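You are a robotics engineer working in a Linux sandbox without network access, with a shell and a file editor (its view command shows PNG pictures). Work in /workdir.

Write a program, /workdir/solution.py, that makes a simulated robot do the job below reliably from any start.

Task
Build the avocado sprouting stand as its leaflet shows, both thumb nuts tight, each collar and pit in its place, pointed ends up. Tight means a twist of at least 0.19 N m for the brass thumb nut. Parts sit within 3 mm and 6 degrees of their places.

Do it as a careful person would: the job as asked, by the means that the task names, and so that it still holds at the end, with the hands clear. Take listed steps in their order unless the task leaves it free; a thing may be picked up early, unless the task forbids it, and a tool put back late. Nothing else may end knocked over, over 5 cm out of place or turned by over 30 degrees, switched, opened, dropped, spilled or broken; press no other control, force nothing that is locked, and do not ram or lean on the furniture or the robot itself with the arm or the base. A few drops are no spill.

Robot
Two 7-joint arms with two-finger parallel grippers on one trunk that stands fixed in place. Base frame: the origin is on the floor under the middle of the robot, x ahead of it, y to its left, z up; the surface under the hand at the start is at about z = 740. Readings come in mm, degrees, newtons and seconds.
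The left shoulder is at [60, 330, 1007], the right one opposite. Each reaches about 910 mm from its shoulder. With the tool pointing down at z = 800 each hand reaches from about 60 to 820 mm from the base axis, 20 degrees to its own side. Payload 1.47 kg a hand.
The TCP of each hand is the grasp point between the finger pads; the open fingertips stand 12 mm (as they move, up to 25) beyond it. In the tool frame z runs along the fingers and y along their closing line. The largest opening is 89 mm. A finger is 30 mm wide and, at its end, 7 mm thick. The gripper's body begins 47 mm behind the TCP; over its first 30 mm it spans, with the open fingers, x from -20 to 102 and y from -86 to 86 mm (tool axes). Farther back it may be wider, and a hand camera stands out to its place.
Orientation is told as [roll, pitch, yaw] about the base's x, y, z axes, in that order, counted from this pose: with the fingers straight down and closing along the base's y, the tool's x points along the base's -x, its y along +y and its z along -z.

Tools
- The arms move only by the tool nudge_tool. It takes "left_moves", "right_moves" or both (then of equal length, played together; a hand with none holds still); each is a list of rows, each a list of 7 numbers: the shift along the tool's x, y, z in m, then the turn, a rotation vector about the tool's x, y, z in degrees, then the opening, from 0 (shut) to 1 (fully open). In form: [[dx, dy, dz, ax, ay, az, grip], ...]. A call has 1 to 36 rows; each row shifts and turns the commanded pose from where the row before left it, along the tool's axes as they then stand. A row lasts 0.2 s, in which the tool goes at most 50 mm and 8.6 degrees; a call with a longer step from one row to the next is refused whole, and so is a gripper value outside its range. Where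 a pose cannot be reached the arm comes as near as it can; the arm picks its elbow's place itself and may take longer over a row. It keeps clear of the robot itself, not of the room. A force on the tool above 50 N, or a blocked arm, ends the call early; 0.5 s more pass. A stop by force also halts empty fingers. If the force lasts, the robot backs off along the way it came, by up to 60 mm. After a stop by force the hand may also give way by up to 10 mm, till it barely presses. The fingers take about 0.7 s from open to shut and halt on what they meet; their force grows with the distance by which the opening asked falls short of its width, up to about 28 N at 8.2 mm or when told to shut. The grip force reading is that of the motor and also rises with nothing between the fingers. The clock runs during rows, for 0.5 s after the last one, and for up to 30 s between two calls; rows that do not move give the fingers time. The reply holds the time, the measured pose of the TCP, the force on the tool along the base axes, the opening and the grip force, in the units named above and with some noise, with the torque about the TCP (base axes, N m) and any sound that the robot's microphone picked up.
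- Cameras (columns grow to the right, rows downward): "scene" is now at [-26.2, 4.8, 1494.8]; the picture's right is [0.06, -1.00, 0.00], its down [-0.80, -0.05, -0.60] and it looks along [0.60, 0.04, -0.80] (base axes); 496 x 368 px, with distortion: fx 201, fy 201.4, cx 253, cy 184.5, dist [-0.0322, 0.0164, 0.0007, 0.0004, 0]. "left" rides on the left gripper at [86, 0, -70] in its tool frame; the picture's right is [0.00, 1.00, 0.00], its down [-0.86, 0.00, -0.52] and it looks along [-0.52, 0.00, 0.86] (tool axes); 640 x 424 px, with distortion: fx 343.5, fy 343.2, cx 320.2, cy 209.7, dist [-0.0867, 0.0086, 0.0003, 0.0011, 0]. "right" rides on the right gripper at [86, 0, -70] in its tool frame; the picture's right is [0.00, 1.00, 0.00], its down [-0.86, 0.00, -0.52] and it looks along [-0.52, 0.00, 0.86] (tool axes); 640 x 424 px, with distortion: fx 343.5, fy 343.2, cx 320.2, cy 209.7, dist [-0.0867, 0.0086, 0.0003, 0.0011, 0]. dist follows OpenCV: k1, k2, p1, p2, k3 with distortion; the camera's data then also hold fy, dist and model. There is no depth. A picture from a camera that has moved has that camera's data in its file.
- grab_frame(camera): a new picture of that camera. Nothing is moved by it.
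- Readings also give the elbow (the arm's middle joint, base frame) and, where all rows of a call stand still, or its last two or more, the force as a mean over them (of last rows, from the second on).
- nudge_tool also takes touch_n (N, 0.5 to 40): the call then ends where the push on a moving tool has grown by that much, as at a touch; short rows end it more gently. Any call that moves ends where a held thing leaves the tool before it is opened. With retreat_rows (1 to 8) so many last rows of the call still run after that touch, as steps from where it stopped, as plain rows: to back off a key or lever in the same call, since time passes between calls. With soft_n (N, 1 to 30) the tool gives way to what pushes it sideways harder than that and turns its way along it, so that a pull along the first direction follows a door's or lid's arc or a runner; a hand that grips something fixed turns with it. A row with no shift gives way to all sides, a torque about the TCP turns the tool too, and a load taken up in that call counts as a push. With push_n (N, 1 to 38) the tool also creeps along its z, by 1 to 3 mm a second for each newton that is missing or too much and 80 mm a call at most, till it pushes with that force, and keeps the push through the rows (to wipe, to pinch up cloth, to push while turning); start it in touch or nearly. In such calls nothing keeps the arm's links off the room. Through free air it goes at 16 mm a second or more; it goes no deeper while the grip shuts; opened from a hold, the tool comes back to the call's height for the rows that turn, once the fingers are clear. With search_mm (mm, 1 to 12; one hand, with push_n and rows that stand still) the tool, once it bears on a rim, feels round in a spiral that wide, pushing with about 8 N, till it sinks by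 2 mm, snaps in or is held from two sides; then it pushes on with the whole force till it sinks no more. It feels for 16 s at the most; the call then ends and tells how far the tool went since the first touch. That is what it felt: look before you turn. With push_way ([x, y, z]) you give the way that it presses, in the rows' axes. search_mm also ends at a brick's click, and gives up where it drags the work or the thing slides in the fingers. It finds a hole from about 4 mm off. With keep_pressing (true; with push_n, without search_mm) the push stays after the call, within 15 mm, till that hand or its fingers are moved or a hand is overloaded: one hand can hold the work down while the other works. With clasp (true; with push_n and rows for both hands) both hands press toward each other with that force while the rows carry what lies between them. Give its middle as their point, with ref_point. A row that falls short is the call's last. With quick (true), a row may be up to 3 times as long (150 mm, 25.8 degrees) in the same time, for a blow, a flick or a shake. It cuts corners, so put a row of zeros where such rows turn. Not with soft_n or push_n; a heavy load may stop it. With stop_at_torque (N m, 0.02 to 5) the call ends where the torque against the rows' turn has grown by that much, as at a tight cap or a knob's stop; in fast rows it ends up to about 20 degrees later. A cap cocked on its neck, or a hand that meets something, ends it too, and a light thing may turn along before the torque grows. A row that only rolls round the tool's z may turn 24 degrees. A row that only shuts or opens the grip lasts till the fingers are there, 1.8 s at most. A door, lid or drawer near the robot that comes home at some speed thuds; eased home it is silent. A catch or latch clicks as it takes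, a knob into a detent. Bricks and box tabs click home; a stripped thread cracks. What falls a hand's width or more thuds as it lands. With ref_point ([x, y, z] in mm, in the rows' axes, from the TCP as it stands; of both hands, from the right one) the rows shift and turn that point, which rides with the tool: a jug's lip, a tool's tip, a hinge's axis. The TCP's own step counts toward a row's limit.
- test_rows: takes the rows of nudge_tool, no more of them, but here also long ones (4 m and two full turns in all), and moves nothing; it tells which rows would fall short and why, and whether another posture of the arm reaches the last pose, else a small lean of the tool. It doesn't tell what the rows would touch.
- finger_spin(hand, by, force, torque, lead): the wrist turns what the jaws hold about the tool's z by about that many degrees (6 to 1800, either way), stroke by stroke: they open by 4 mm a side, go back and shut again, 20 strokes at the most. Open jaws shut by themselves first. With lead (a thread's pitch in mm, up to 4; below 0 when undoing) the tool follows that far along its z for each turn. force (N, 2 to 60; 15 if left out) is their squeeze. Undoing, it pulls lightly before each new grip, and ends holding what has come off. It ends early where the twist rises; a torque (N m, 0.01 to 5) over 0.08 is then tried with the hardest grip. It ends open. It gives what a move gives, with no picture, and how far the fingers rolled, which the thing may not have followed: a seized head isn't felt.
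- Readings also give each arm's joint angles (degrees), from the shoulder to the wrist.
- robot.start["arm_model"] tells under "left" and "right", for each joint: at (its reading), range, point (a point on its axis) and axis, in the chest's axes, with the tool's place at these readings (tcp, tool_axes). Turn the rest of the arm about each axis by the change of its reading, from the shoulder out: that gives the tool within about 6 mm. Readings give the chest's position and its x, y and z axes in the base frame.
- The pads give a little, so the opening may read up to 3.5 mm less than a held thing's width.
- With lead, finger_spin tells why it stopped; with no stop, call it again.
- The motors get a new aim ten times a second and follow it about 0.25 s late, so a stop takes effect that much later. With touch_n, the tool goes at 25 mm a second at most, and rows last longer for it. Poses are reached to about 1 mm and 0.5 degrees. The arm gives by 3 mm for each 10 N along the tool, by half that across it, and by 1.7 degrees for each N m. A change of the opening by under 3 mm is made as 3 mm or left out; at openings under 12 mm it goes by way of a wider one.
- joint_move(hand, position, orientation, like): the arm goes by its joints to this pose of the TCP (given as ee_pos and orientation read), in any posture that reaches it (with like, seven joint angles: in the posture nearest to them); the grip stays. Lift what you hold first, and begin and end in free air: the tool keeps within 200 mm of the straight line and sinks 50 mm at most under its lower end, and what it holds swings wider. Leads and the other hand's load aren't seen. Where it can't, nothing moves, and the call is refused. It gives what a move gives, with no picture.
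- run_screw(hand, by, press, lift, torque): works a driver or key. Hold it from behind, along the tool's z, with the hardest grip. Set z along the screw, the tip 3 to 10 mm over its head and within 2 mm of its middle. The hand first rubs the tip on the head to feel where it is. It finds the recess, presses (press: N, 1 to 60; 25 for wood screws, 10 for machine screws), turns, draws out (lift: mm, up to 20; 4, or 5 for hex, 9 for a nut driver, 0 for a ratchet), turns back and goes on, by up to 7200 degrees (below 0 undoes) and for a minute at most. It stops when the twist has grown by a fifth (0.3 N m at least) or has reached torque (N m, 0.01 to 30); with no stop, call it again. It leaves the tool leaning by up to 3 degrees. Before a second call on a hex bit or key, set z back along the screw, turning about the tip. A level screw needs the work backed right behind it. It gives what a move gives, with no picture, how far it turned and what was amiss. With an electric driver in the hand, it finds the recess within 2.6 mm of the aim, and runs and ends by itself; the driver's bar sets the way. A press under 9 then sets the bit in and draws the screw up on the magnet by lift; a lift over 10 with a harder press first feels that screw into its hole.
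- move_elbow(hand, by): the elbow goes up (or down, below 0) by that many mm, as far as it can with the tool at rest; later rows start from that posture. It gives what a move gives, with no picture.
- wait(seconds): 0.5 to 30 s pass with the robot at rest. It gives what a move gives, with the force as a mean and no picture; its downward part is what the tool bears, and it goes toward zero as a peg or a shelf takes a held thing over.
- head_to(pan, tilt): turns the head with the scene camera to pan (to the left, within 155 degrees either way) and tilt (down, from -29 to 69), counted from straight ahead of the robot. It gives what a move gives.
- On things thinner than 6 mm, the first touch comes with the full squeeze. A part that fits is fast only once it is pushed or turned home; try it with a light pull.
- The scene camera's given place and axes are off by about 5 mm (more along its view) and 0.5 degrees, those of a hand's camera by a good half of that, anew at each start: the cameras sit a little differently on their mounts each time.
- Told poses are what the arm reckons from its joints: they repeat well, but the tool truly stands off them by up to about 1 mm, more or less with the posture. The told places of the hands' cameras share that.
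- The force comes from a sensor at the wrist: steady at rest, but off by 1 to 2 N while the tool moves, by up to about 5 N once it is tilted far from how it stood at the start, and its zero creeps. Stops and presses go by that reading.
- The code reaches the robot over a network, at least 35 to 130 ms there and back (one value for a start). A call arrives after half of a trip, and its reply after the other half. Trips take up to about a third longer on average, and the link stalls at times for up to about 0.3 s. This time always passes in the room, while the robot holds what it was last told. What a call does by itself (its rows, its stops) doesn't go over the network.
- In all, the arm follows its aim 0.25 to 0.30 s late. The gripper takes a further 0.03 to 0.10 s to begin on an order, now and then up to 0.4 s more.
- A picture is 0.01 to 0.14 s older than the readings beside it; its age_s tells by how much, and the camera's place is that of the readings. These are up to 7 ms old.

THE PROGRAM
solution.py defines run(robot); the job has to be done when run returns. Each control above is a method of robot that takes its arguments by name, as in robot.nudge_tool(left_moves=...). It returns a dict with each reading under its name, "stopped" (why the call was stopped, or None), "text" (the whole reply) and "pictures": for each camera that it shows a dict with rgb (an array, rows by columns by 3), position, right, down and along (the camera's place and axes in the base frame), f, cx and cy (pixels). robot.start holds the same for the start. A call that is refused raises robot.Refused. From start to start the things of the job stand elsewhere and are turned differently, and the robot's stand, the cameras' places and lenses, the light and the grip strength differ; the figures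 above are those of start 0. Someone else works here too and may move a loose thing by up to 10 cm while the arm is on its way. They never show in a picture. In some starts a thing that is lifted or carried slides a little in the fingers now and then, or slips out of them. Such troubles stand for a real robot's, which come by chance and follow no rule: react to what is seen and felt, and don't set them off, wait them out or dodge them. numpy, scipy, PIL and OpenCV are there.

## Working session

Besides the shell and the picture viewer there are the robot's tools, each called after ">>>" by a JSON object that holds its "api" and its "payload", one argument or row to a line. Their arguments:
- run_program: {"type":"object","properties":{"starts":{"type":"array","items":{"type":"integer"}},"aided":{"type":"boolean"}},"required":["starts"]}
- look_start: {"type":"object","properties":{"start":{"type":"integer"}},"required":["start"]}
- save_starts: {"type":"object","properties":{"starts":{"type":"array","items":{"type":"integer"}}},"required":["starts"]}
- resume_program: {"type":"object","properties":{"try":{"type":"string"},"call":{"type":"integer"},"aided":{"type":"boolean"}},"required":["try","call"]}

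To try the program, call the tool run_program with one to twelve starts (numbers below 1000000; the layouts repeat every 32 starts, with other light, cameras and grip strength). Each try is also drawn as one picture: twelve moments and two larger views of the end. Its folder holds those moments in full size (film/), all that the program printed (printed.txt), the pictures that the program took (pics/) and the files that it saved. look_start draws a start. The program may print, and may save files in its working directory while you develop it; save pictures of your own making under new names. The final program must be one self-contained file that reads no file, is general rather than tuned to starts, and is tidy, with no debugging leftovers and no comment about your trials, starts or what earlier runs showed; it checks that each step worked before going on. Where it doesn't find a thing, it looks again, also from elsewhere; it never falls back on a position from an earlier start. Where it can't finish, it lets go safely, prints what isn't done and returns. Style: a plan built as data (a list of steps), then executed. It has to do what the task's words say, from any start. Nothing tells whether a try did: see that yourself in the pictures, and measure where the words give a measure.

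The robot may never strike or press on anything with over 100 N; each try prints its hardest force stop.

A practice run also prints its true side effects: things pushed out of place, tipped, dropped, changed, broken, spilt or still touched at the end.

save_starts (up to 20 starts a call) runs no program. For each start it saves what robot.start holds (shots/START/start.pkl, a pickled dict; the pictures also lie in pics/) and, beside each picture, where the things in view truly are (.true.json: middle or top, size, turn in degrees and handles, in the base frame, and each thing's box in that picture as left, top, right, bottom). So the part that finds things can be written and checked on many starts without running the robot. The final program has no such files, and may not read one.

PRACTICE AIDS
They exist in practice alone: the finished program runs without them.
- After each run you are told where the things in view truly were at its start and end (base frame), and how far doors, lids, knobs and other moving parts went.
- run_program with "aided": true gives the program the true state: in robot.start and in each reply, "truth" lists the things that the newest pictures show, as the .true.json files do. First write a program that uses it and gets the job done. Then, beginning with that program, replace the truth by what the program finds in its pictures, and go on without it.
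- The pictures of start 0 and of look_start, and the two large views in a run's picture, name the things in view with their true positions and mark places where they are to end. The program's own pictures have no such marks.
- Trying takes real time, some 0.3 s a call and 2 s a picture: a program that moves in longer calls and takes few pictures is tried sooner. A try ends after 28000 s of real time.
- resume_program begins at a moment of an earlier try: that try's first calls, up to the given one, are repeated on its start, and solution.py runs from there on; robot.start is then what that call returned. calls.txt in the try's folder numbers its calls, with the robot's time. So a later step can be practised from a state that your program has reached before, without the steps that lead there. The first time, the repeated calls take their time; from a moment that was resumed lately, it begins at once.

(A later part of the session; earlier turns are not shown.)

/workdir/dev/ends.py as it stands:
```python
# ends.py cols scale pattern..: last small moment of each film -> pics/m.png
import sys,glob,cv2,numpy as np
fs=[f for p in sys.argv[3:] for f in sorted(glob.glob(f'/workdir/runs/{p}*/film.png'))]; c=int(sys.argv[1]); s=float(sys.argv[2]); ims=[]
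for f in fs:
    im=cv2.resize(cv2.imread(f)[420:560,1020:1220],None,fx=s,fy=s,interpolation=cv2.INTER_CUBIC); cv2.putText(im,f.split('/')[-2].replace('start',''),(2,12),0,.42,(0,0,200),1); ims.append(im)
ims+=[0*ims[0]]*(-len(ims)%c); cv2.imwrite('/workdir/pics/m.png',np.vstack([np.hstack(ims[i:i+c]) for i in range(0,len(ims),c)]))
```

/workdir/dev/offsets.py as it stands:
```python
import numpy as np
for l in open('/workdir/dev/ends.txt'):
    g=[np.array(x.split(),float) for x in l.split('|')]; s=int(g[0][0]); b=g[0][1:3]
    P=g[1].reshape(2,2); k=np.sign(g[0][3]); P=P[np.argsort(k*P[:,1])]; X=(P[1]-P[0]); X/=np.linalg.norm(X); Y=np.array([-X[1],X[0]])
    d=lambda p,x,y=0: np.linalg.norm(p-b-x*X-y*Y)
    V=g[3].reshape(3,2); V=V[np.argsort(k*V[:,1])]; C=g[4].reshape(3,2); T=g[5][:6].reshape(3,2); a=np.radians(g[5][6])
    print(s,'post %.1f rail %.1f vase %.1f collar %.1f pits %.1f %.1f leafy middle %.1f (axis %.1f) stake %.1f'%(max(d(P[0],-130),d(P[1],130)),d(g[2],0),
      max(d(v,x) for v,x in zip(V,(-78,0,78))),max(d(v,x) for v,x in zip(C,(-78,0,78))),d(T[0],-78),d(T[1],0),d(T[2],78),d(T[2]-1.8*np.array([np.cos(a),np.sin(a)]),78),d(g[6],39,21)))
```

View /workdir/pics/m.png

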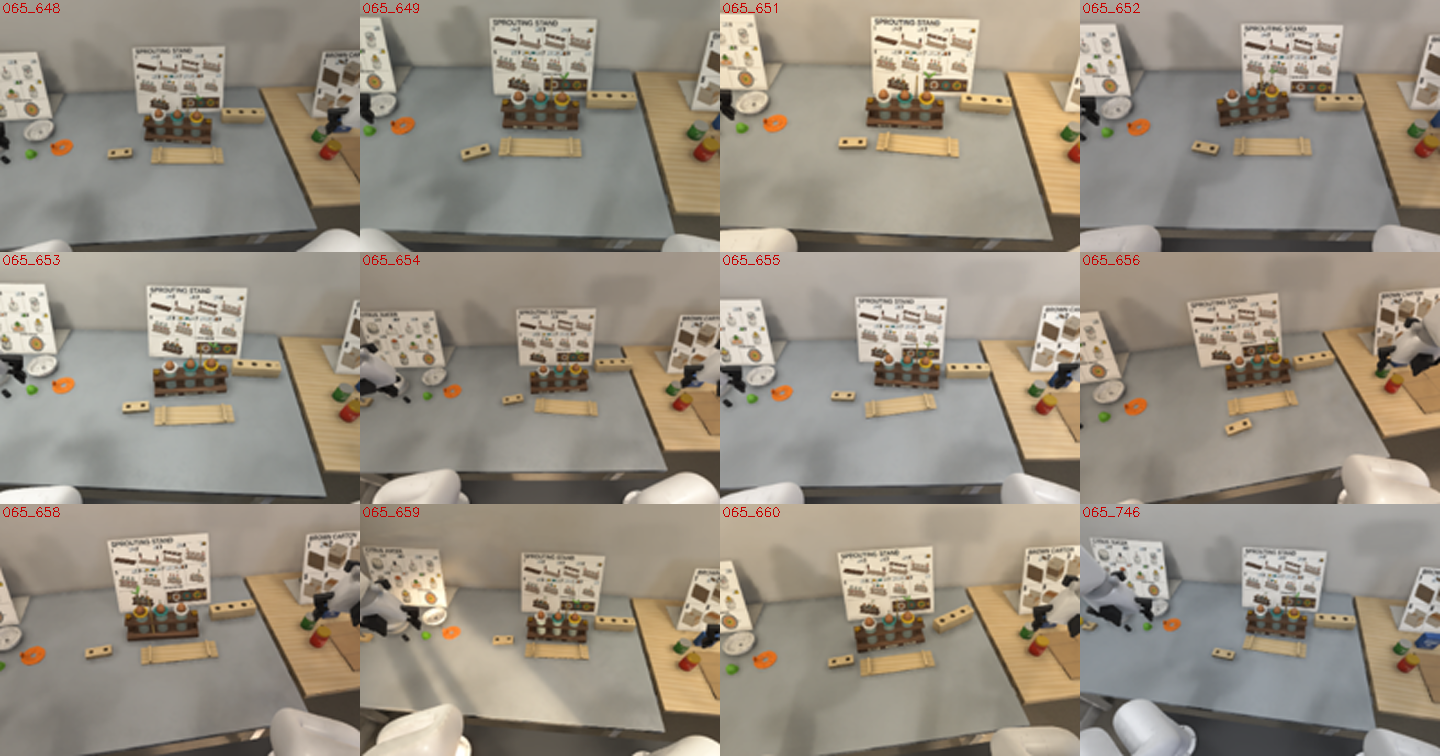

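View /workdir/pics/m2.png

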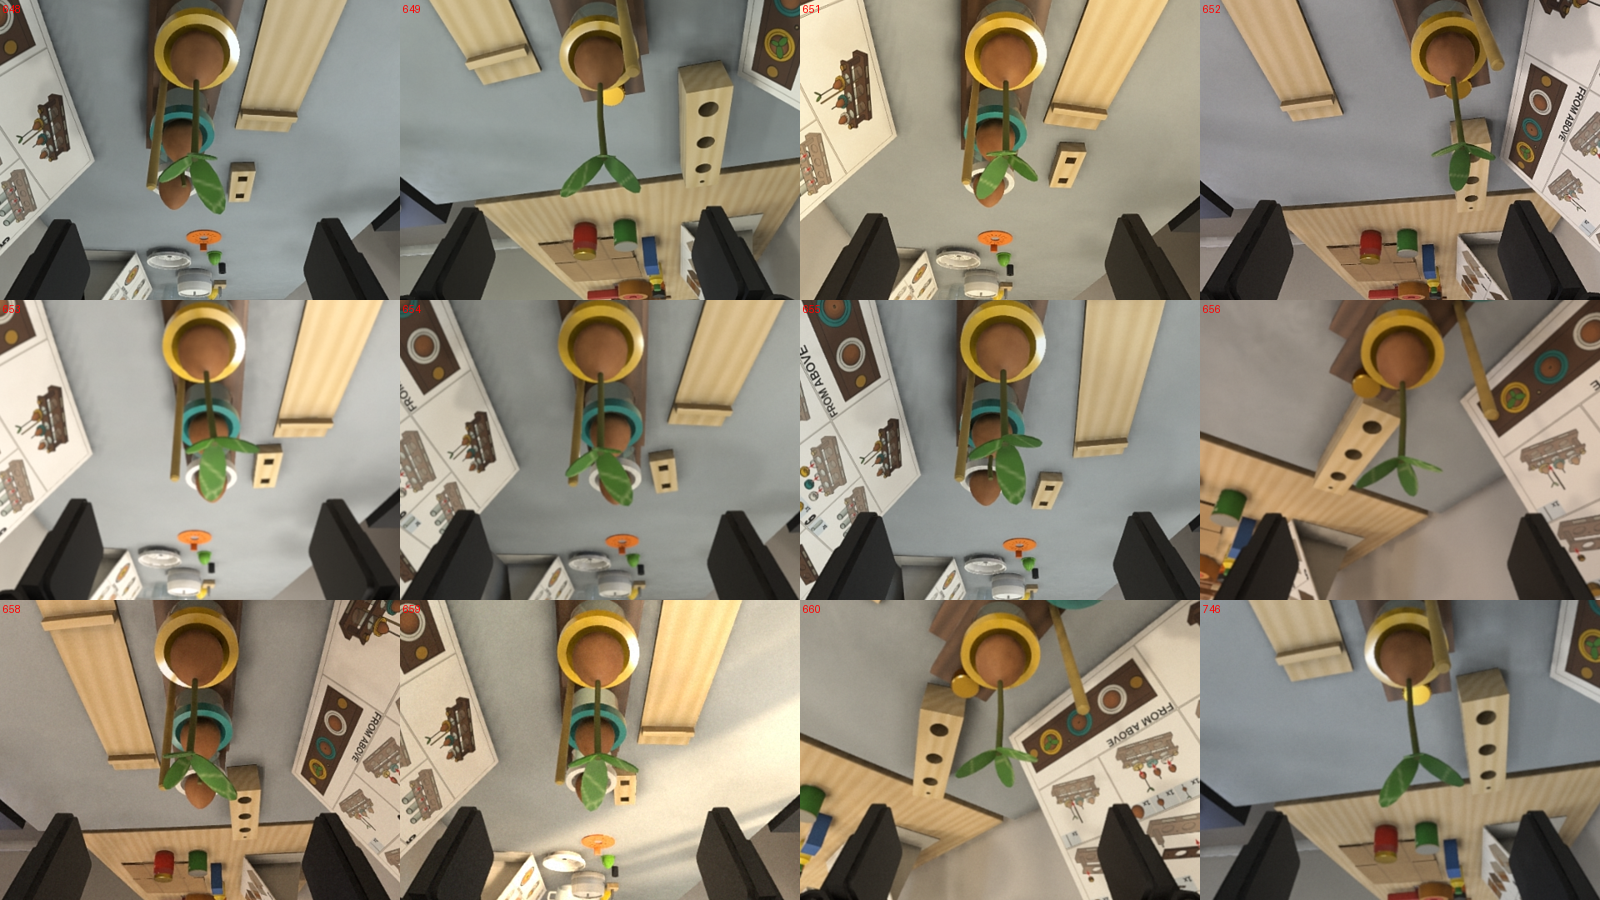

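View /workdir/runs/065_start653/film.png

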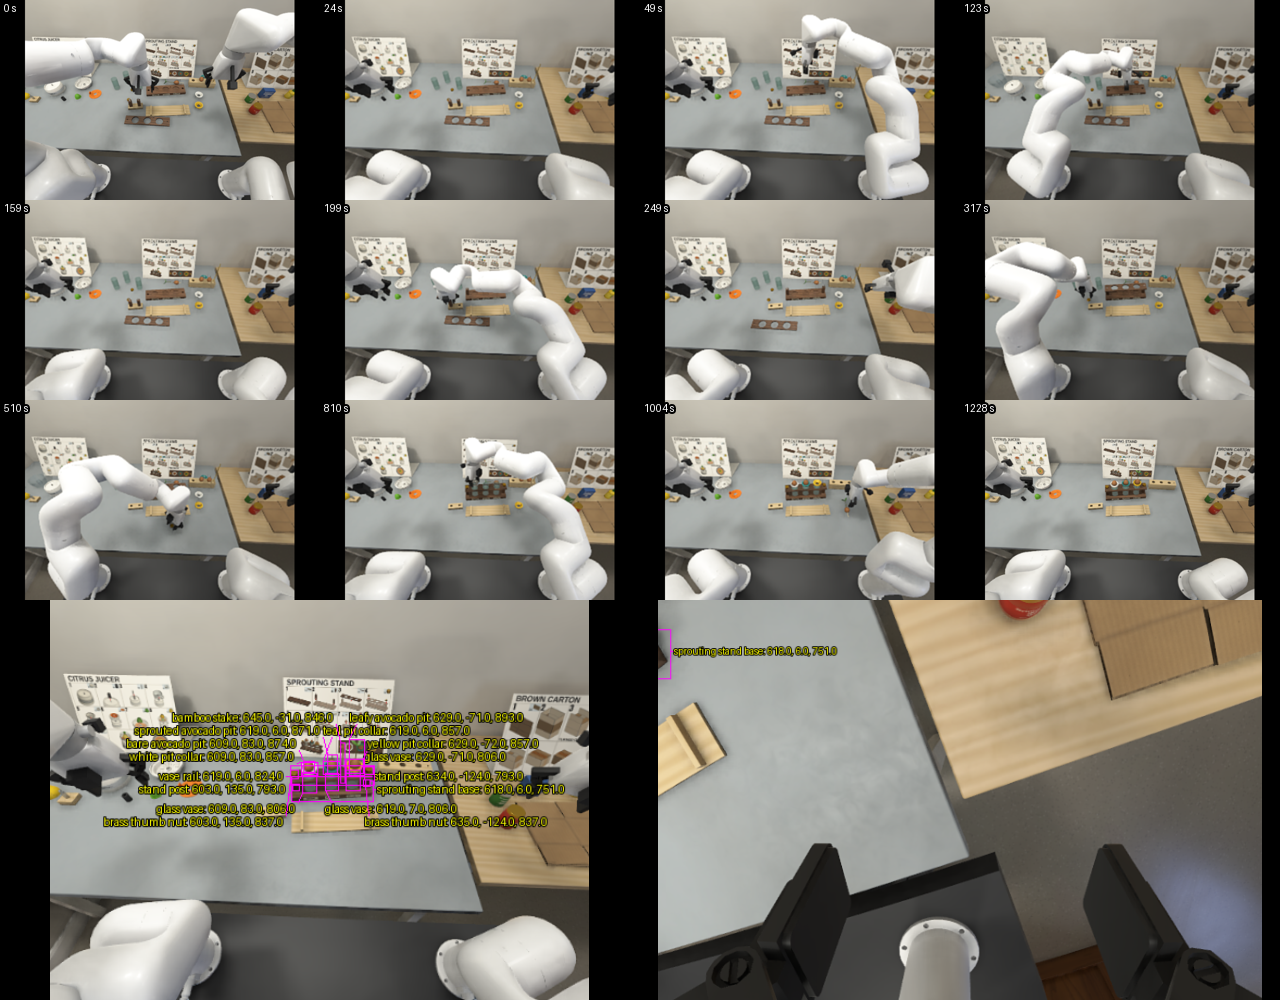

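```bash
cd /workdir && grep -n "def make_room" -A32 src/*.py | cut -d- -f3- | head -90; grep -n "def put_back" -A16 src/*.py | cut -d- -f3-
```

```text
src/80_building.py:361:    def make_room(self):
        """Put aside the parts that the growing stand would hem in."""

        def attempt():
            self.look_for(self.scene.places[0].kind)
            move = self.planner.room_making(self.scene.places)
            if move:
                self.put_aside(move)
            return not move

        self.persist(attempt)

    def build_in(self, place):
        """Get a part of the right kind into a place, in as many moves as that takes."""

        def attempt():
            if self.scene.occupant(place):
                self.confirm(self.scene.occupant(place), place.lean)
                return True
            parts = self.look_for(place.kind)
            move = self.planner.next_move(parts, self.scene.base.pose @ place.goal, place.kind is NUT)
            if not move:
                for part in parts + self.scene.neighbours([part.pose for part in parts], None)[:len(parts) + 2]:
                    part.doubtful = True
                self.planner.tried.clear()
                raise Trouble("no hand can get at the part")
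            if move.final:
                self.put_in(move, place)
            else:
                self.put_aside(move)
            return move.final

        self.persist(attempt)
src/80_building.py:417:    def put_back(self):
        """Slide the rack and the posts' holder back if they had to go far."""

        def attempt():
            for kind in (RACK, HOLDER):
                if self.scene.astray(kind) > 3:
                    board = self.look_for(kind)[0]
                    move = self.planner.shove(board, lambda limit: 0.0, self.planner.misplacement(board))
                    if not move:
                        raise Trouble("a board cannot be slid back")
                    self.slide(move)
                    return False
            return True

        self.persist(attempt)

    def check_all(self, places):
```

>>> {"api": "run_program", "payload": {
  "starts": [661,662,663,664,665,666,667,734,689,676,680,691]
}}

```text
start 661: the program ran to its end; ended at 1314 s after 525 calls; force stops 0; side effects: none; picture: runs/066_start661/film.png
truly, at the start (base frame, mm): sprouting stand base middle [634.0, 31.0, 751.0], turned -90.0 degrees; stand post middle [535.0, 291.0, 791.0], turned -90.0 degrees; stand post middle [534.0, 235.0, 791.0], turned -90.0 degrees; vase rail middle [461.0, -235.0, 754.0], turned 77.0 degrees; glass vase middle [684.0, 233.0, 790.0], turned 176.0 degrees; white pit collar middle [635.0, -383.0, 749.0], turned 76.0 degrees; bare avocado pit middle [725.0, -283.0, 809.0], turned -90.0 degrees; glass vase middle [421.0, 245.0, 790.0], turned -145.0 degrees; teal pit collar middle [615.0, -196.0, 749.0], turned -108.0 degrees; sprouted avocado pit middle [725.0, -343.0, 807.0], turned -90.0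 degrees; glass vase middle [730.0, -1.0, 790.0], turned 26.0 degrees; yellow pit collar middle [732.0, -132.0, 749.0], turned -149.0 degrees; leafy avocado pit middle [665.0, -311.0, 758.0], turned -18.0 degrees; bamboo stake middle [725.0, -378.0, 852.0], turned -90.0 degrees; brass thumb nut middle [719.0, 311.0, 748.0], turned -107.0 degrees; brass thumb nut middle [664.0, 310.0, 748.0], turned 20.0 degrees
truly, at the end (base frame, mm): sprouting stand base middle [633.0, 31.0, 751.0], turned -90.0 degrees; stand post middle [633.0, -99.0, 793.0], turned -93.0 degrees; stand post middle [633.0, 161.0, 793.0], turned -2.0 degrees; vase rail middle [633.0, 32.0, 824.0], turned -90.0 degrees; glass vase middle [632.0, 31.0, 806.0], turned 146.0 degrees; white pit collar middle [633.0, 110.0, 857.0], turned 137.0 degrees; bare avocado pit middle [633.0, 110.0, 874.0], turned -104.0 degrees; glass vase middle [633.0, 110.0, 806.0], turned 170.0 degrees; teal pit collar middle [633.0, 31.0, 857.0], turned -93.0 degrees; sprouted avocado pit middle [633.0, 31.0, 871.0], turned 2.0 degrees; glass vase middle [634.0, -47.0, 806.0], turned 58.0 degrees; yellow pit collar middle [634.0, -46.0, 857.0], turned -43.0 degrees; leafy avocado pit middle [634.0, -44.0, 893.0], turned 95.0 degrees; bamboo stake middle [654.0, -7.0, 846.0], turned -135.0 degrees; brass thumb nut middle [633.0, 161.0, 837.0], turned -164.0 degrees; brass thumb nut middle [633.0, -99.0, 837.0], turned -40.0 degrees
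Trouble with the stake: the right hand did not get to its pose (out of reach).
The stand is built.

start 662: the program ran to its end; ended at 1346 s after 544 calls; force stops 0; side effects: none; picture: runs/066_start662/film.png
truly, at the start (base frame, mm): sprouting stand base middle [642.0, 65.0, 751.0], turned -95.0 degrees; stand post middle [651.0, 358.0, 791.0], turned -100.0 degrees; stand post middle [641.0, 303.0, 791.0], turned -100.0 degrees; vase rail middle [540.0, -208.0, 760.0], turned 4.0 degrees; glass vase middle [378.0, 197.0, 790.0], turned 135.0 degrees; white pit collar middle [591.0, -220.0, 749.0], turned -90.0 degrees; bare avocado pit middle [741.0, -185.0, 809.0], turned -90.0 degrees; glass vase middle [729.0, 362.0, 790.0], turned 123.0 degrees; teal pit collar middle [569.0, -131.0, 749.0], turned -96.0 degrees; sprouted avocado pit middle [741.0, -245.0, 807.0], turned -90.0 degrees; glass vase middle [740.0, 119.0, 790.0], turned -83.0 degrees; yellow pit collar middle [565.0, -298.0, 749.0], turned -167.0 degrees; leafy avocado pit middle [835.0, -231.0, 755.0], turned -25.0 degrees; bamboo stake middle [741.0, -280.0, 852.0], turned -90.0 degrees; brass thumb nut middle [537.0, 427.0, 748.0], turned -174.0 degrees; brass thumb nut middle [548.0, 329.0, 748.0], turned 58.0 degrees
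truly, at the end (base frame, mm): sprouting stand base middle [642.0, 66.0, 751.0], turned -95.0 degrees; stand post middle [631.0, -63.0, 793.0], turned -97.0 degrees; stand post middle [653.0, 195.0, 793.0], turned 173.0 degrees; vase rail middle [642.0, 66.0, 824.0], turned -95.0 degrees; glass vase middle [648.0, 143.0, 806.0], turned 100.0 degrees; white pit collar middle [648.0, 143.0, 857.0], turned -80.0 degrees; bare avocado pit middle [648.0, 143.0, 874.0], turned -95.0 degrees; glass vase middle [641.0, 66.0, 806.0], turned 73.0 degrees; teal pit collar middle [641.0, 66.0, 857.0], turned -66.0 degrees; sprouted avocado pit middle [641.0, 66.0, 871.0], turned 10.0 degrees; glass vase middle [636.0, -12.0, 806.0], turned -137.0 degrees; yellow pit collar middle [635.0, -12.0, 857.0], turned -127.0 degrees; leafy avocado pit middle [637.0, -10.0, 893.0], turned 39.0 degrees; bamboo stake middle [659.0, 26.0, 846.0], turned -124.0 degrees; brass thumb nut middle [631.0, -63.0, 837.0], turned 108.0 degrees; brass thumb nut middle [653.0, 195.0, 837.0], turned 22.0 degrees
Trouble with the rail: the part does not sit right.
Trouble with the thumb nut at the IN LEAF end: the part slipped out of the fingers.
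The stand is built.

start 663: the program ran to its end; ended at 1319 s after 590 calls; force stops 0; side effects: none; picture: runs/066_start663/film.png
truly, at the start (base frame, mm): sprouting stand base middle [636.0, 91.0, 751.0], turned -91.0 degrees; stand post middle [416.0, 262.0, 791.0], turned -94.0 degrees; stand post middle [412.0, 206.0, 791.0], turned -94.0 degrees; vase rail middle [511.0, -198.0, 757.0], turned 155.0 degrees; glass vase middle [737.0, 134.0, 790.0], turned -134.0 degrees; white pit collar middle [586.0, -191.0, 749.0], turned -80.0 degrees; bare avocado pit middle [728.0, -198.0, 809.0], turned -97.0 degrees; glass vase middle [563.0, 482.0, 790.0], turned 79.0 degrees; teal pit collar middle [734.0, 48.0, 749.0], turned 107.0 degrees; sprouted avocado pit middle [720.0, -257.0, 807.0], turned -97.0 degrees; glass vase middle [748.0, 337.0, 790.0], turned 42.0 degrees; yellow pit collar middle [521.0, -117.0, 749.0], turned -80.0 degrees; leafy avocado pit middle [561.0, -92.0, 757.0], turned 79.0 degrees; bamboo stake middle [716.0, -293.0, 852.0], turned -97.0 degrees; brass thumb nut middle [408.0, 367.0, 748.0], turned -93.0 degrees; brass thumb nut middle [565.0, 274.0, 748.0], turned 26.0 degrees
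truly, at the end (base frame, mm): sprouting stand base middle [635.0, 92.0, 751.0], turned -91.0 degrees; stand post middle [633.0, -38.0, 793.0], turned -94.0 degrees; stand post middle [637.0, 221.0, 793.0], turned -3.0 degrees; vase rail middle [635.0, 92.0, 824.0], turned -91.0 degrees; glass vase middle [634.0, 14.0, 806.0], turned 178.0 degrees; white pit collar middle [636.0, 170.0, 857.0], turned -65.0 degrees; bare avocado pit middle [636.0, 170.0, 874.0], turned -128.0 degrees; glass vase middle [637.0, 170.0, 806.0], turned 4.0 degrees; teal pit collar middle [635.0, 92.0, 857.0], turned 78.0 degrees; sprouted avocado pit middle [635.0, 92.0, 871.0], turned 104.0 degrees; glass vase middle [635.0, 92.0, 806.0], turned -4.0 degrees; yellow pit collar middle [633.0, 14.0, 857.0], turned -81.0 degrees; leafy avocado pit middle [635.0, 13.0, 893.0], turned -40.0 degrees; bamboo stake middle [655.0, 52.0, 846.0], turned -157.0 degrees; brass thumb nut middle [637.0, 221.0, 837.0], turned -128.0 degrees; brass thumb nut middle [633.0, -38.0, 837.0], turned -110.0 degrees
truly, parts that move: brown carton left bottom flap turns from 90 (shut) to 0 (open) degrees: 0 at the start, 0 to 0 on the way, 0 at the end
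Trouble with making room around the base: the part slipped out of the fingers.
Trouble with the bare pit: the part does not sit right.
Trouble with the sprouted pit: the part does not sit right.
The stand is built.

start 664: the program ran to its end; ended at 996 s after 391 calls; force stops 0; side effects: none; picture: runs/066_start664/film.png
truly, at the start (base frame, mm): sprouting stand base middle [646.0, 40.0, 751.0], turned -90.0 degrees; stand post middle [568.0, 358.0, 791.0], turned -103.0 degrees; stand post middle [555.0, 303.0, 791.0], turned -103.0 degrees; vase rail middle [542.0, -7.0, 762.0], turned 84.0 degrees; glass vase middle [807.0, 319.0, 790.0], turned 62.0 degrees; white pit collar middle [512.0, -300.0, 749.0], turned -35.0 degrees; bare avocado pit middle [718.0, -234.0, 809.0], turned -91.0 degrees; glass vase middle [704.0, 360.0, 790.0], turned 17.0 degrees; teal pit collar middle [742.0, -29.0, 749.0], turned -15.0 degrees; sprouted avocado pit middle [717.0, -294.0, 807.0], turned -91.0 degrees; glass vase middle [735.0, 145.0, 790.0], turned 136.0 degrees; yellow pit collar middle [612.0, -207.0, 749.0], turned -92.0 degrees; leafy avocado pit middle [428.0, -45.0, 755.0], turned -168.0 degrees; bamboo stake middle [717.0, -330.0, 852.0], turned -91.0 degrees; brass thumb nut middle [663.0, 279.0, 748.0], turned -94.0 degrees; brass thumb nut middle [383.0, 183.0, 748.0], turned 106.0 degrees
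truly, at the end (base frame, mm): sprouting stand base middle [645.0, 39.0, 751.0], turned -90.0 degrees; stand post middle [646.0, 169.0, 793.0], turned 178.0 degrees; stand post middle [644.0, -91.0, 793.0], turned -93.0 degrees; vase rail middle [645.0, 40.0, 824.0], turned -90.0 degrees; glass vase middle [645.0, -39.0, 806.0], turned 2.0 degrees; white pit collar middle [646.0, 118.0, 857.0], turned 10.0 degrees; bare avocado pit middle [646.0, 118.0, 874.0], turned -106.0 degrees; glass vase middle [646.0, 117.0, 806.0], turned -43.0 degrees; teal pit collar middle [645.0, 40.0, 857.0], turned -1.0 degrees; sprouted avocado pit middle [645.0, 40.0, 871.0], turned -3.0 degrees; glass vase middle [645.0, 40.0, 806.0], turned 105.0 degrees; yellow pit collar middle [645.0, -38.0, 857.0], turned -62.0 degrees; leafy avocado pit middle [646.0, -36.0, 893.0], turned 55.0 degrees; bamboo stake middle [665.0, 0.0, 846.0], turned -136.0 degrees; brass thumb nut middle [644.0, -91.0, 837.0], turned 145.0 degrees; brass thumb nut middle [646.0, 169.0, 837.0], turned 106.0 degrees
The stand is built.

start 665: the program ran to its end; ended at 1338 s after 531 calls; force stops 0; side effects: none; picture: runs/066_start665/film.png
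truly, at the start (base frame, mm): sprouting stand base middle [646.0, -10.0, 751.0], turned -90.0 degrees; stand post middle [521.0, 259.0, 791.0], turned -76.0 degrees; stand post middle [534.0, 205.0, 791.0], turned -76.0 degrees; vase rail middle [442.0, -132.0, 762.0], turned -140.0 degrees; glass vase middle [624.0, 228.0, 790.0], turned 6.0 degrees; white pit collar middle [644.0, -298.0, 749.0], turned 98.0 degrees; bare avocado pit middle [741.0, -285.0, 809.0], turned -90.0 degrees; glass vase middle [536.0, 343.0, 790.0], turned -109.0 degrees; teal pit collar middle [407.0, -117.0, 749.0], turned 68.0 degrees; sprouted avocado pit middle [741.0, -345.0, 807.0], turned -90.0 degrees; glass vase middle [402.0, 202.0, 790.0], turned -141.0 degrees; yellow pit collar middle [439.0, -235.0, 749.0], turned -66.0 degrees; leafy avocado pit middle [656.0, -213.0, 755.0], turned 135.0 degrees; bamboo stake middle [741.0, -380.0, 852.0], turned -90.0 degrees; brass thumb nut middle [433.0, 299.0, 748.0], turned 33.0 degrees; brass thumb nut middle [405.0, 25.0, 748.0], turned -164.0 degrees
truly, at the end (base frame, mm): sprouting stand base middle [645.0, -10.0, 751.0], turned -90.0 degrees; stand post middle [645.0, 120.0, 793.0], turned -2.0 degrees; stand post middle [646.0, -140.0, 793.0], turned -92.0 degrees; vase rail middle [646.0, -10.0, 824.0], turned -90.0 degrees; glass vase middle [646.0, -89.0, 806.0], turned -43.0 degrees; white pit collar middle [645.0, 69.0, 857.0], turned 176.0 degrees; bare avocado pit middle [645.0, 69.0, 874.0], turned -90.0 degrees; glass vase middle [645.0, -10.0, 806.0], turned -153.0 degrees; teal pit collar middle [645.0, -10.0, 857.0], turned 82.0 degrees; sprouted avocado pit middle [646.0, -10.0, 871.0], turned 0.0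 degrees; glass vase middle [646.0, 68.0, 806.0], turned 176.0 degrees; yellow pit collar middle [647.0, -88.0, 857.0], turned -35.0 degrees; leafy avocado pit middle [647.0, -87.0, 893.0], turned 82.0 degrees; bamboo stake middle [667.0, -49.0, 846.0], turned -30.0 degrees; brass thumb nut middle [645.0, 120.0, 837.0], turned 49.0 degrees; brass thumb nut middle [646.0, -140.0, 837.0], turned -95.0 degrees
Trouble with the thumb nut at the NEW end: the part slipped out of the fingers.
Trouble with the thumb nut at the NEW end: the part slipped out of the fingers.
Trouble with the leafy pit: the part has shifted.
Trouble with the leafy pit: the part has shifted.
The stand is built.

start 666: the program ran to its end; ended at 1220 s after 487 calls; force stops 0; side effects: none; picture: runs/066_start666/film.png
truly, at the start (base frame, mm): sprouting stand base middle [658.0, -45.0, 751.0], turned -99.0 degrees; stand post middle [518.0, 216.0, 791.0], turned -90.0 degrees; stand post middle [518.0, 160.0, 791.0], turned -90.0 degrees; vase rail middle [530.0, -63.0, 762.0], turned -91.0 degrees; glass vase middle [686.0, 266.0, 790.0], turned -110.0 degrees; white pit collar middle [841.0, -334.0, 749.0], turned 71.0 degrees; bare avocado pit middle [746.0, -321.0, 809.0], turned -87.0 degrees; glass vase middle [445.0, 133.0, 790.0], turned 179.0 degrees; teal pit collar middle [660.0, -286.0, 749.0], turned -66.0 degrees; sprouted avocado pit middle [749.0, -381.0, 807.0], turned -87.0 degrees; glass vase middle [397.0, -13.0, 790.0], turned -166.0 degrees; yellow pit collar middle [488.0, -282.0, 749.0], turned -103.0 degrees; leafy avocado pit middle [395.0, -235.0, 758.0], turned 29.0 degrees; bamboo stake middle [751.0, -416.0, 852.0], turned -87.0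 degrees; brass thumb nut middle [366.0, 278.0, 748.0], turned -117.0 degrees; brass thumb nut middle [681.0, 149.0, 748.0], turned 139.0 degrees
truly, at the end (base frame, mm): sprouting stand base middle [658.0, -45.0, 751.0], turned -99.0 degrees; stand post middle [679.0, 83.0, 793.0], turned -11.0 degrees; stand post middle [637.0, -173.0, 793.0], turned -102.0 degrees; vase rail middle [658.0, -44.0, 824.0], turned -99.0 degrees; glass vase middle [646.0, -122.0, 806.0], turned -164.0 degrees; white pit collar middle [670.0, 32.0, 857.0], turned 137.0 degrees; bare avocado pit middle [671.0, 32.0, 874.0], turned -21.0 degrees; glass vase middle [671.0, 32.0, 806.0], turned 140.0 degrees; teal pit collar middle [657.0, -45.0, 857.0], turned -45.0 degrees; sprouted avocado pit middle [657.0, -45.0, 871.0], turned 9.0 degrees; glass vase middle [658.0, -45.0, 806.0], turned 171.0 degrees; yellow pit collar middle [646.0, -122.0, 857.0], turned -67.0 degrees; leafy avocado pit middle [644.0, -122.0, 893.0], turned -170.0 degrees; bamboo stake middle [673.0, -87.0, 846.0], turned -140.0 degrees; brass thumb nut middle [679.0, 83.0, 837.0], turned -135.0 degrees; brass thumb nut middle [637.0, -173.0, 837.0], turned 106.0 degrees
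Trouble with the thumb nut at the IN LEAF end: the fingers did not close on the part.
Trouble with the bare pit: the part does not sit right.
Trouble with the sprouted pit: the part does not sit right.
The stand is built.

start 667: the program ran to its end; ended at 1077 s after 429 calls; force stops 0; side effects: none; picture: runs/066_start667/film.png
truly, at the start (base frame, mm): sprouting stand base middle [646.0, 90.0, 751.0], turned -90.0 degrees; stand post middle [625.0, 399.0, 791.0], turned -93.0 degrees; stand post middle [623.0, 343.0, 791.0], turned -93.0 degrees; vase rail middle [401.0, 29.0, 749.0], turned -117.0 degrees; glass vase middle [753.0, 346.0, 790.0], turned 104.0 degrees; white pit collar middle [742.0, -15.0, 749.0], turned 17.0 degrees; bare avocado pit middle [741.0, -185.0, 809.0], turned -90.0 degrees; glass vase middle [743.0, 72.0, 790.0], turned -25.0 degrees; teal pit collar middle [549.0, -162.0, 749.0], turned -167.0 degrees; sprouted avocado pit middle [741.0, -245.0, 807.0], turned -90.0 degrees; glass vase middle [729.0, 185.0, 790.0], turned 6.0 degrees; yellow pit collar middle [458.0, -215.0, 749.0], turned 165.0 degrees; leafy avocado pit middle [621.0, -228.0, 757.0], turned -161.0 degrees; bamboo stake middle [741.0, -280.0, 852.0], turned -90.0 degrees; brass thumb nut middle [531.0, 292.0, 748.0], turned -92.0 degrees; brass thumb nut middle [609.0, 271.0, 748.0], turned 108.0 degrees
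truly, at the end (base frame, mm): sprouting stand base middle [646.0, 90.0, 751.0], turned -90.0 degrees; stand post middle [645.0, 220.0, 793.0], turned 177.0 degrees; stand post middle [646.0, -40.0, 793.0], turned -92.0 degrees; vase rail middle [646.0, 91.0, 824.0], turned -90.0 degrees; glass vase middle [646.0, 91.0, 806.0], turned 59.0 degrees; white pit collar middle [647.0, 168.0, 857.0], turned 18.0 degrees; bare avocado pit middle [646.0, 168.0, 874.0], turned -90.0 degrees; glass vase middle [647.0, 12.0, 806.0], turned -70.0 degrees; teal pit collar middle [647.0, 90.0, 857.0], turned 178.0 degrees; sprouted avocado pit middle [647.0, 90.0, 871.0], turned 0.0 degrees; glass vase middle [646.0, 168.0, 806.0], turned -39.0 degrees; yellow pit collar middle [647.0, 13.0, 857.0], turned -179.0 degrees; leafy avocado pit middle [647.0, 15.0, 893.0], turned 120.0 degrees; bamboo stake middle [667.0, 51.0, 846.0], turned -90.0 degrees; brass thumb nut middle [645.0, 220.0, 837.0], turned -121.0 degrees; brass thumb nut middle [646.0, -40.0, 837.0], turned -45.0 degrees
truly, parts that move: brown carton left bottom flap turns from 90 (shut) to 0 (open) degrees: 0 at the start, 0 to 0 on the way, 0 at the end
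Trouble with the leafy pit: the part does not sit right.
The stand is built.

start 734: the program ran to its end; ended at 1144 s after 456 calls; force stops 0; side effects: none; picture: runs/066_start734/film.png
truly, at the start (base frame, mm): sprouting stand base middle [716.0, 125.0, 751.0], turned -97.0 degrees; stand post middle [406.0, 289.0, 791.0], turned -78.0 degrees; stand post middle [418.0, 234.0, 791.0], turned -78.0 degrees; vase rail middle [432.0, -111.0, 754.0], turned -101.0 degrees; glass vase middle [514.0, 434.0, 790.0], turned 16.0 degrees; white pit collar middle [848.0, -221.0, 749.0], turned -119.0 degrees; bare avocado pit middle [748.0, -202.0, 809.0], turned -88.0 degrees; glass vase middle [589.0, 469.0, 790.0], turned 89.0 degrees; teal pit collar middle [496.0, -264.0, 749.0], turned 6.0 degrees; sprouted avocado pit middle [750.0, -262.0, 807.0], turned -88.0 degrees; glass vase middle [700.0, 331.0, 790.0], turned -164.0 degrees; yellow pit collar middle [562.0, -169.0, 749.0], turned 81.0 degrees; leafy avocado pit middle [637.0, -85.0, 755.0], turned 168.0 degrees; bamboo stake middle [751.0, -297.0, 852.0], turned -88.0 degrees; brass thumb nut middle [589.0, 182.0, 748.0], turned 1.0 degrees; brass thumb nut middle [620.0, 346.0, 748.0], turned 25.0 degrees
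truly, at the end (base frame, mm): sprouting stand base middle [657.0, 159.0, 751.0], turned -97.0 degrees; stand post middle [641.0, 30.0, 793.0], turned -100.0 degrees; stand post middle [674.0, 288.0, 793.0], turned 80.0 degrees; vase rail middle [658.0, 160.0, 824.0], turned -97.0 degrees; glass vase middle [667.0, 237.0, 806.0], turned -67.0 degrees; white pit collar middle [668.0, 237.0, 857.0], turned -95.0 degrees; bare avocado pit middle [668.0, 237.0, 874.0], turned 25.0 degrees; glass vase middle [657.0, 159.0, 806.0], turned 37.0 degrees; teal pit collar middle [658.0, 160.0, 857.0], turned 15.0 degrees; sprouted avocado pit middle [658.0, 160.0, 871.0], turned 9.0 degrees; glass vase middle [648.0, 83.0, 806.0], turned 66.0 degrees; yellow pit collar middle [648.0, 82.0, 857.0], turned 58.0 degrees; leafy avocado pit middle [648.0, 84.0, 893.0], turned 82.0 degrees; bamboo stake middle [673.0, 118.0, 846.0], turned -111.0 degrees; brass thumb nut middle [641.0, 30.0, 837.0], turned 128.0 degrees; brass thumb nut middle [674.0, 288.0, 837.0], turned -73.0 degrees
truly, parts that move: brown carton left bottom flap turns from 90 (shut) to 0 (open) degrees: 0 at the start, 0 to 0 on the way, 0 at the end
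Trouble with the bare pit: the part does not sit right.
The stand is built.

start 689: the program ran to its end; ended at 1171 s after 507 calls; force stops 0; side effects: none; picture: runs/066_start689/film.png
truly, at the start (base frame, mm): sprouting stand base middle [625.0, -55.0, 751.0], turned -90.0 degrees; stand post middle [513.0, 199.0, 791.0], turned -108.0 degrees; stand post middle [496.0, 146.0, 791.0], turned -108.0 degrees; vase rail middle [409.0, -132.0, 748.0], turned 60.0 degrees; glass vase middle [421.0, 176.0, 790.0], turned 148.0 degrees; white pit collar middle [621.0, -414.0, 749.0], turned -91.0 degrees; bare avocado pit middle [739.0, -352.0, 809.0], turned -93.0 degrees; glass vase middle [729.0, 304.0, 790.0], turned -22.0 degrees; teal pit collar middle [628.0, -288.0, 749.0], turned 62.0 degrees; sprouted avocado pit middle [735.0, -412.0, 807.0], turned -93.0 degrees; glass vase middle [716.0, 60.0, 790.0], turned -10.0 degrees; yellow pit collar middle [466.0, -361.0, 749.0], turned -126.0 degrees; leafy avocado pit middle [720.0, -79.0, 755.0], turned -174.0 degrees; bamboo stake middle [733.0, -447.0, 852.0], turned -93.0 degrees; brass thumb nut middle [603.0, 285.0, 748.0], turned 65.0 degrees; brass thumb nut middle [683.0, 137.0, 748.0], turned 174.0 degrees
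truly, at the end (base frame, mm): sprouting stand base middle [623.0, -56.0, 751.0], turned -90.0 degrees; stand post middle [624.0, 74.0, 793.0], turned 177.0 degrees; stand post middle [623.0, -186.0, 793.0], turned -93.0 degrees; vase rail middle [623.0, -55.0, 824.0], turned -90.0 degrees; glass vase middle [624.0, 23.0, 806.0], turned 118.0 degrees; white pit collar middle [623.0, 23.0, 857.0], turned -2.0 degrees; bare avocado pit middle [623.0, 23.0, 874.0], turned -17.0 degrees; glass vase middle [624.0, -55.0, 806.0], turned -67.0 degrees; teal pit collar middle [624.0, -56.0, 857.0], turned 78.0 degrees; sprouted avocado pit middle [624.0, -56.0, 871.0], turned -50.0 degrees; glass vase middle [623.0, -133.0, 806.0], turned -55.0 degrees; yellow pit collar middle [623.0, -133.0, 857.0], turned -81.0 degrees; leafy avocado pit middle [624.0, -132.0, 893.0], turned 51.0 degrees; bamboo stake middle [645.0, -95.0, 846.0], turned -19.0 degrees; brass thumb nut middle [624.0, 74.0, 837.0], turned 33.0 degrees; brass thumb nut middle [623.0, -186.0, 837.0], turned 22.0 degrees
Trouble with the bare pit: the part does not sit right.
Trouble with the sprouted pit: the part does not sit right.
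Trouble with the leafy pit: the part does not sit right.
The stand is built.

start 676: the program ran to its end; ended at 1287 s after 499 calls; force stops 0; side effects: none; picture: runs/066_start676/film.png
truly, at the start (base frame, mm): sprouting stand base middle [637.0, 16.0, 751.0], turned -87.0 degrees; stand post middle [459.0, 235.0, 791.0], turned -90.0 degrees; stand post middle [459.0, 179.0, 791.0], turned -90.0 degrees; vase rail middle [461.0, -226.0, 744.0], turned -68.0 degrees; glass vase middle [439.0, 89.0, 790.0], turned -37.0 degrees; white pit collar middle [631.0, -354.0, 749.0], turned -170.0 degrees; bare avocado pit middle [752.0, -255.0, 809.0], turned -82.0 degrees; glass vase middle [621.0, 214.0, 790.0], turned -24.0 degrees; teal pit collar middle [642.0, -202.0, 749.0], turned -55.0 degrees; sprouted avocado pit middle [760.0, -315.0, 807.0], turned -82.0 degrees; glass vase middle [641.0, 369.0, 790.0], turned 147.0 degrees; yellow pit collar middle [541.0, -235.0, 749.0], turned -90.0 degrees; leafy avocado pit middle [789.0, -207.0, 755.0], turned -159.0 degrees; bamboo stake middle [765.0, -350.0, 852.0], turned -82.0 degrees; brass thumb nut middle [713.0, 293.0, 748.0], turned 55.0 degrees; brass thumb nut middle [602.0, 302.0, 748.0], turned -5.0 degrees
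truly, at the end (base frame, mm): sprouting stand base middle [636.0, 16.0, 751.0], turned -87.0 degrees; stand post middle [642.0, -114.0, 793.0], turned -180.0 degrees; stand post middle [630.0, 146.0, 793.0], turned -90.0 degrees; vase rail middle [636.0, 16.0, 824.0], turned -87.0 degrees; glass vase middle [633.0, 94.0, 806.0], turned -64.0 degrees; white pit collar middle [633.0, 93.0, 857.0], turned -107.0 degrees; bare avocado pit middle [633.0, 93.0, 874.0], turned 57.0 degrees; glass vase middle [639.0, -62.0, 806.0], turned -66.0 degrees; teal pit collar middle [636.0, 16.0, 857.0], turned -22.0 degrees; sprouted avocado pit middle [636.0, 16.0, 871.0], turned -4.0 degrees; glass vase middle [636.0, 15.0, 806.0], turned 105.0 degrees; yellow pit collar middle [640.0, -62.0, 857.0], turned -57.0 degrees; leafy avocado pit middle [641.0, -61.0, 893.0], turned 44.0 degrees; bamboo stake middle [659.0, -22.0, 846.0], turned -19.0 degrees; brass thumb nut middle [630.0, 146.0, 837.0], turned 11.0 degrees; brass thumb nut middle [642.0, -114.0, 837.0], turned 27.0 degrees
truly, parts that move: brown carton left bottom flap turns from 90 (shut) to 0 (open) degrees: 0 at the start, 0 to 0 on the way, 0 at the end
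Trouble with the bare pit: the part does not sit right.
The stand is built.

start 680: the program ran to its end; ended at 1305 s after 546 calls; force stops 0; side effects: none; picture: runs/066_start680/film.png
truly, at the start (base frame, mm): sprouting stand base middle [654.0, -18.0, 751.0], turned -95.0 degrees; stand post middle [548.0, 254.0, 791.0], turned -87.0 degrees; stand post middle [551.0, 198.0, 791.0], turned -87.0 degrees; vase rail middle [541.0, -74.0, 762.0], turned 92.0 degrees; glass vase middle [748.0, -90.0, 790.0], turned 89.0 degrees; white pit collar middle [544.0, -269.0, 749.0], turned 11.0 degrees; bare avocado pit middle [731.0, -342.0, 809.0], turned -93.0 degrees; glass vase middle [675.0, 184.0, 790.0], turned -85.0 degrees; teal pit collar middle [545.0, -381.0, 749.0], turned -29.0 degrees; sprouted avocado pit middle [728.0, -402.0, 807.0], turned -93.0 degrees; glass vase middle [415.0, 61.0, 790.0], turned -178.0 degrees; yellow pit collar middle [395.0, -80.0, 749.0], turned -97.0 degrees; leafy avocado pit middle [787.0, -478.0, 755.0], turned -33.0 degrees; bamboo stake middle [726.0, -437.0, 852.0], turned -93.0 degrees; brass thumb nut middle [689.0, 309.0, 748.0], turned -118.0 degrees; brass thumb nut middle [627.0, 262.0, 748.0], turned 179.0 degrees
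truly, at the end (base frame, mm): sprouting stand base middle [654.0, -18.0, 751.0], turned -94.0 degrees; stand post middle [644.0, -148.0, 793.0], turned -97.0 degrees; stand post middle [663.0, 111.0, 793.0], turned -97.0 degrees; vase rail middle [654.0, -18.0, 824.0], turned -94.0 degrees; glass vase middle [648.0, -96.0, 806.0], turned 131.0 degrees; white pit collar middle [661.0, 60.0, 857.0], turned 37.0 degrees; bare avocado pit middle [661.0, 60.0, 874.0], turned -100.0 degrees; glass vase middle [653.0, -18.0, 806.0], turned -123.0 degrees; teal pit collar middle [653.0, -18.0, 857.0], turned 9.0 degrees; sprouted avocado pit middle [653.0, -18.0, 871.0], turned -12.0 degrees; glass vase middle [660.0, 59.0, 806.0], turned 148.0 degrees; yellow pit collar middle [648.0, -95.0, 857.0], turned -86.0 degrees; leafy avocado pit middle [648.0, -94.0, 893.0], turned 92.0 degrees; bamboo stake middle [672.0, -59.0, 846.0], turned -45.0 degrees; brass thumb nut middle [663.0, 111.0, 837.0], turned -152.0 degrees; brass thumb nut middle [644.0, -148.0, 837.0], turned 102.0 degrees
Trouble with the leafy pit: the hand met something on the way down.
The stand is built.

start 691: the program ran to its end; ended at 1197 s after 454 calls; force stops 0; side effects: none; picture: runs/066_start691/film.png
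truly, at the start (base frame, mm): sprouting stand base middle [637.0, -4.0, 751.0], turned -89.0 degrees; stand post middle [568.0, 285.0, 791.0], turned -83.0 degrees; stand post middle [575.0, 229.0, 791.0], turned -83.0 degrees; vase rail middle [452.0, -181.0, 744.0], turned -76.0 degrees; glass vase middle [438.0, 227.0, 790.0], turned -79.0 degrees; white pit collar middle [740.0, -69.0, 749.0], turned -152.0 degrees; bare avocado pit middle [732.0, -299.0, 809.0], turned -89.0 degrees; glass vase middle [380.0, 18.0, 790.0], turned 123.0 degrees; teal pit collar middle [827.0, -387.0, 749.0], turned 151.0 degrees; sprouted avocado pit middle [733.0, -359.0, 807.0], turned -89.0 degrees; glass vase middle [655.0, 196.0, 790.0], turned -148.0 degrees; yellow pit collar middle [637.0, -257.0, 749.0], turned -122.0 degrees; leafy avocado pit middle [838.0, -272.0, 755.0], turned -36.0 degrees; bamboo stake middle [734.0, -395.0, 852.0], turned -89.0 degrees; brass thumb nut middle [642.0, 397.0, 748.0], turned 104.0 degrees; brass thumb nut middle [548.0, 438.0, 748.0], turned 97.0 degrees
truly, at the end (base frame, mm): sprouting stand base middle [636.0, -2.0, 751.0], turned -90.0 degrees; stand post middle [635.0, -132.0, 793.0], turned -93.0 degrees; stand post middle [637.0, 128.0, 793.0], turned -93.0 degrees; vase rail middle [636.0, -2.0, 824.0], turned -90.0 degrees; glass vase middle [636.0, 75.0, 806.0], turned -125.0 degrees; white pit collar middle [636.0, 76.0, 857.0], turned 55.0 degrees; bare avocado pit middle [635.0, 76.0, 874.0], turned -89.0 degrees; glass vase middle [636.0, -2.0, 806.0], turned 123.0 degrees; teal pit collar middle [636.0, -2.0, 857.0], turned -88.0 degrees; sprouted avocado pit middle [636.0, -2.0, 871.0], turned 2.0 degrees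; glass vase middle [636.0, -80.0, 806.0], turned 167.0 degrees; yellow pit collar middle [636.0, -79.0, 857.0], turned -93.0 degrees; leafy avocado pit middle [637.0, -77.0, 893.0], turned 93.0 degrees; bamboo stake middle [657.0, -41.0, 846.0], turned -149.0 degrees; brass thumb nut middle [635.0, -132.0, 837.0], turned 14.0 degrees; brass thumb nut middle [637.0, 128.0, 837.0], turned 54.0 degrees
Trouble with the white collar: the part is not where it was seen.
The stand is built.
```

```bash
cd /workdir && cmp solution.py solution_064.py && cmp solution.py runs/066_start691/solution.py && echo same; wc -l dev/ends.txt; if ! grep -q '^661 ' dev/ends.txt; then cat >> dev/ends.txt <<'E'
661 633 31 -90 | 633 -99 633 161 | 633 32 | 632 31 633 110 634 -47 | 633 110 633 31 634 -46 | 633 110 633 31 634 -44 95 | 654 -7
662 642 66 -95 | 631 -63 653 195 | 642 66 | 648 143 641 66 636 -12 | 648 143 641 66 635 -12 | 648 143 641 66 637 -10 39 | 659 26
663 635 92 -91 | 633 -38 637 221 | 635 92 | 634 14 637 170 635 92 | 636 170 635 92 633 14 | 636 170 635 92 635 13 -40 | 655 52
664 645 39 -90 | 646 169 644 -91 | 645 40 | 645 -39 646 117 645 40 | 646 118 645 40 645 -38 | 646 118 645 40 646 -36 55 | 665 0
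665 645 -10 -90 | 645 120 646 -140 | 646 -10 | 646 -89 645 -10 646 68 | 645 69 645 -10 647 -88 | 645 69 646 -10 647 -87 82 | 667 -49
666 658 -45 -99 | 679 83 637 -173 | 658 -44 | 646 -122 671 32 658 -45 | 670 32 657 -45 646 -122 | 671 32 657 -45 644 -122 -170 | 673 -87
667 646 90 -90 | 645 220 646 -40 | 646 91 | 646 91 647 12 646 168 | 647 168 647 90 647 13 | 646 168 647 90 647 15 120 | 667 51
734 657 159 -97 | 641 30 674 288 | 658 160 | 667 237 657 159 648 83 | 668 237 658 160 648 82 | 668 237 658 160 648 84 82 | 673 118
689 623 -56 -90 | 624 74 623 -186 | 623 -55 | 624 23 624 -55 623 -133 | 623 23 624 -56 623 -133 | 623 23 624 -56 624 -132 51 | 645 -95
676 636 16 -87 | 642 -114 630 146 | 636 16 | 633 94 639 -62 636 15 | 633 93 636 16 640 -62 | 633 93 636 16 641 -61 44 | 659 -22
680 654 -18 -94 | 644 -148 663 111 | 654 -18 | 648 -96 653 -18 660 59 | 661 60 653 -18 648 -95 | 661 60 653 -18 648 -94 92 | 672 -59
691 636 -2 -90 | 635 -132 637 128 | 636 -2 | 636 75 636 -2 636 -80 | 636 76 636 -2 636 -79 | 635 76 636 -2 637 -77 93 | 657 -41
E
fi
python dev/offsets.py | tail -12; python dev/ends.py 4 1.8 066; python - <<'P'
import glob
from PIL import Image, ImageDraw
tiles=[]
for d in sorted(glob.glob('runs/066_start*')):
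    f=sorted(glob.glob(d+'/pics/*.png'))[-1]
    im=Image.open(f).convert('RGB').crop((80,20,560,380)).resize((400,300)); ImageDraw.Draw(im).text((3,3),d[-3:],fill='red'); tiles.append(im)
M=Image.new('RGB',(1600,900))
for i,t in enumerate(tiles): M.paste(t,(400*(i%4),300*(i//4)))
M.save('pics/m2.png')
P
grep -H "slipped\|met something" runs/06[456]_start*/printed.txt | cut -c6-
```

```text
same
24 dev/ends.txt
661 post 0.0 rail 1.0 vase 1.0 collar 1.4 pits 1.0 0.0 leafy middle 3.2 (axis 1.7) stake 1.0
662 post 0.5 rail 0.0 vase 1.0 collar 1.0 pits 1.0 1.0 leafy middle 2.4 (axis 0.6) stake 0.9
663 post 1.0 rail 0.0 vase 0.8 collar 0.8 pits 0.2 0.0 leafy middle 1.6 (axis 0.2) stake 0.8
664 post 0.0 rail 1.0 vase 1.0 collar 1.2 pits 1.1 1.0 leafy middle 3.4 (axis 1.6) stake 0.7
665 post 0.5 rail 1.0 vase 1.3 collar 1.7 pits 1.0 1.0 leafy middle 2.0 (axis 1.6) stake 0.9
666 post 0.3 rail 1.0 vase 0.6 collar 1.0 pits 0.4 1.0 leafy middle 1.4 (axis 0.5) stake 0.6
667 post 0.5 rail 1.0 vase 1.0 collar 1.3 pits 0.3 1.0 leafy middle 3.1 (axis 2.2) stake 0.2
734 post 0.5 rail 1.4 vase 1.6 collar 1.4 pits 1.3 1.4 leafy middle 2.5 (axis 0.9) stake 0.4
689 post 0.5 rail 1.0 vase 1.4 collar 1.0 pits 1.0 1.0 leafy middle 2.4 (axis 0.6) stake 1.2
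676 post 0.1 rail 0.0 vase 1.0 collar 1.1 pits 1.1 0.0 leafy middle 1.7 (axis 0.4) stake 0.2
680 post 0.8 rail 0.0 vase 1.0 collar 1.3 pits 1.3 1.0 leafy middle 1.8 (axis 0.2) stake 0.6
691 post 0.0 rail 0.0 vase 1.2 collar 1.2 pits 1.6 0.0 leafy middle 3.4 (axis 2.1) stake 0.3
064_start639/printed.txt:Trouble with the vase at NEW: the part slipped out of the fingers.
064_start642/printed.txt:Trouble with the white collar: the part slipped out of the fingers.
065_start648/printed.txt:Trouble with the post at the IN LEAF end: the part slipped out of the fingers.
065_start648/printed.txt:Trouble with the rail: the part slipped out of the fingers.
065_start652/printed.txt:Trouble with the white collar: the part slipped out of the fingers.
065_start655/printed.txt:Trouble with the yellow collar: the hand met something on the way down.
065_start656/printed.txt:Trouble with the vase at SPROUTED: the part slipped out of the fingers.
065_start658/printed.txt:Trouble with the rail: the part slipped out of the fingers.
065_start659/printed.txt:Trouble with the thumb nut at the IN LEAF end: the part slipped out of the fingers.
066_start662/printed.txt:Trouble with the thumb nut at the IN LEAF end: the part slipped out of the fingers.
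066_start663/printed.txt:Trouble with making room around the base: the part slipped out of the fingers.
066_start665/printed.txt:Trouble with the thumb nut at the NEW end: the part slipped out of the fingers.
066_start665/printed.txt:Trouble with the thumb nut at the NEW end: the part slipped out of the fingers.
066_start680/printed.txt:Trouble with the leafy pit: the hand met something on the way down.
```

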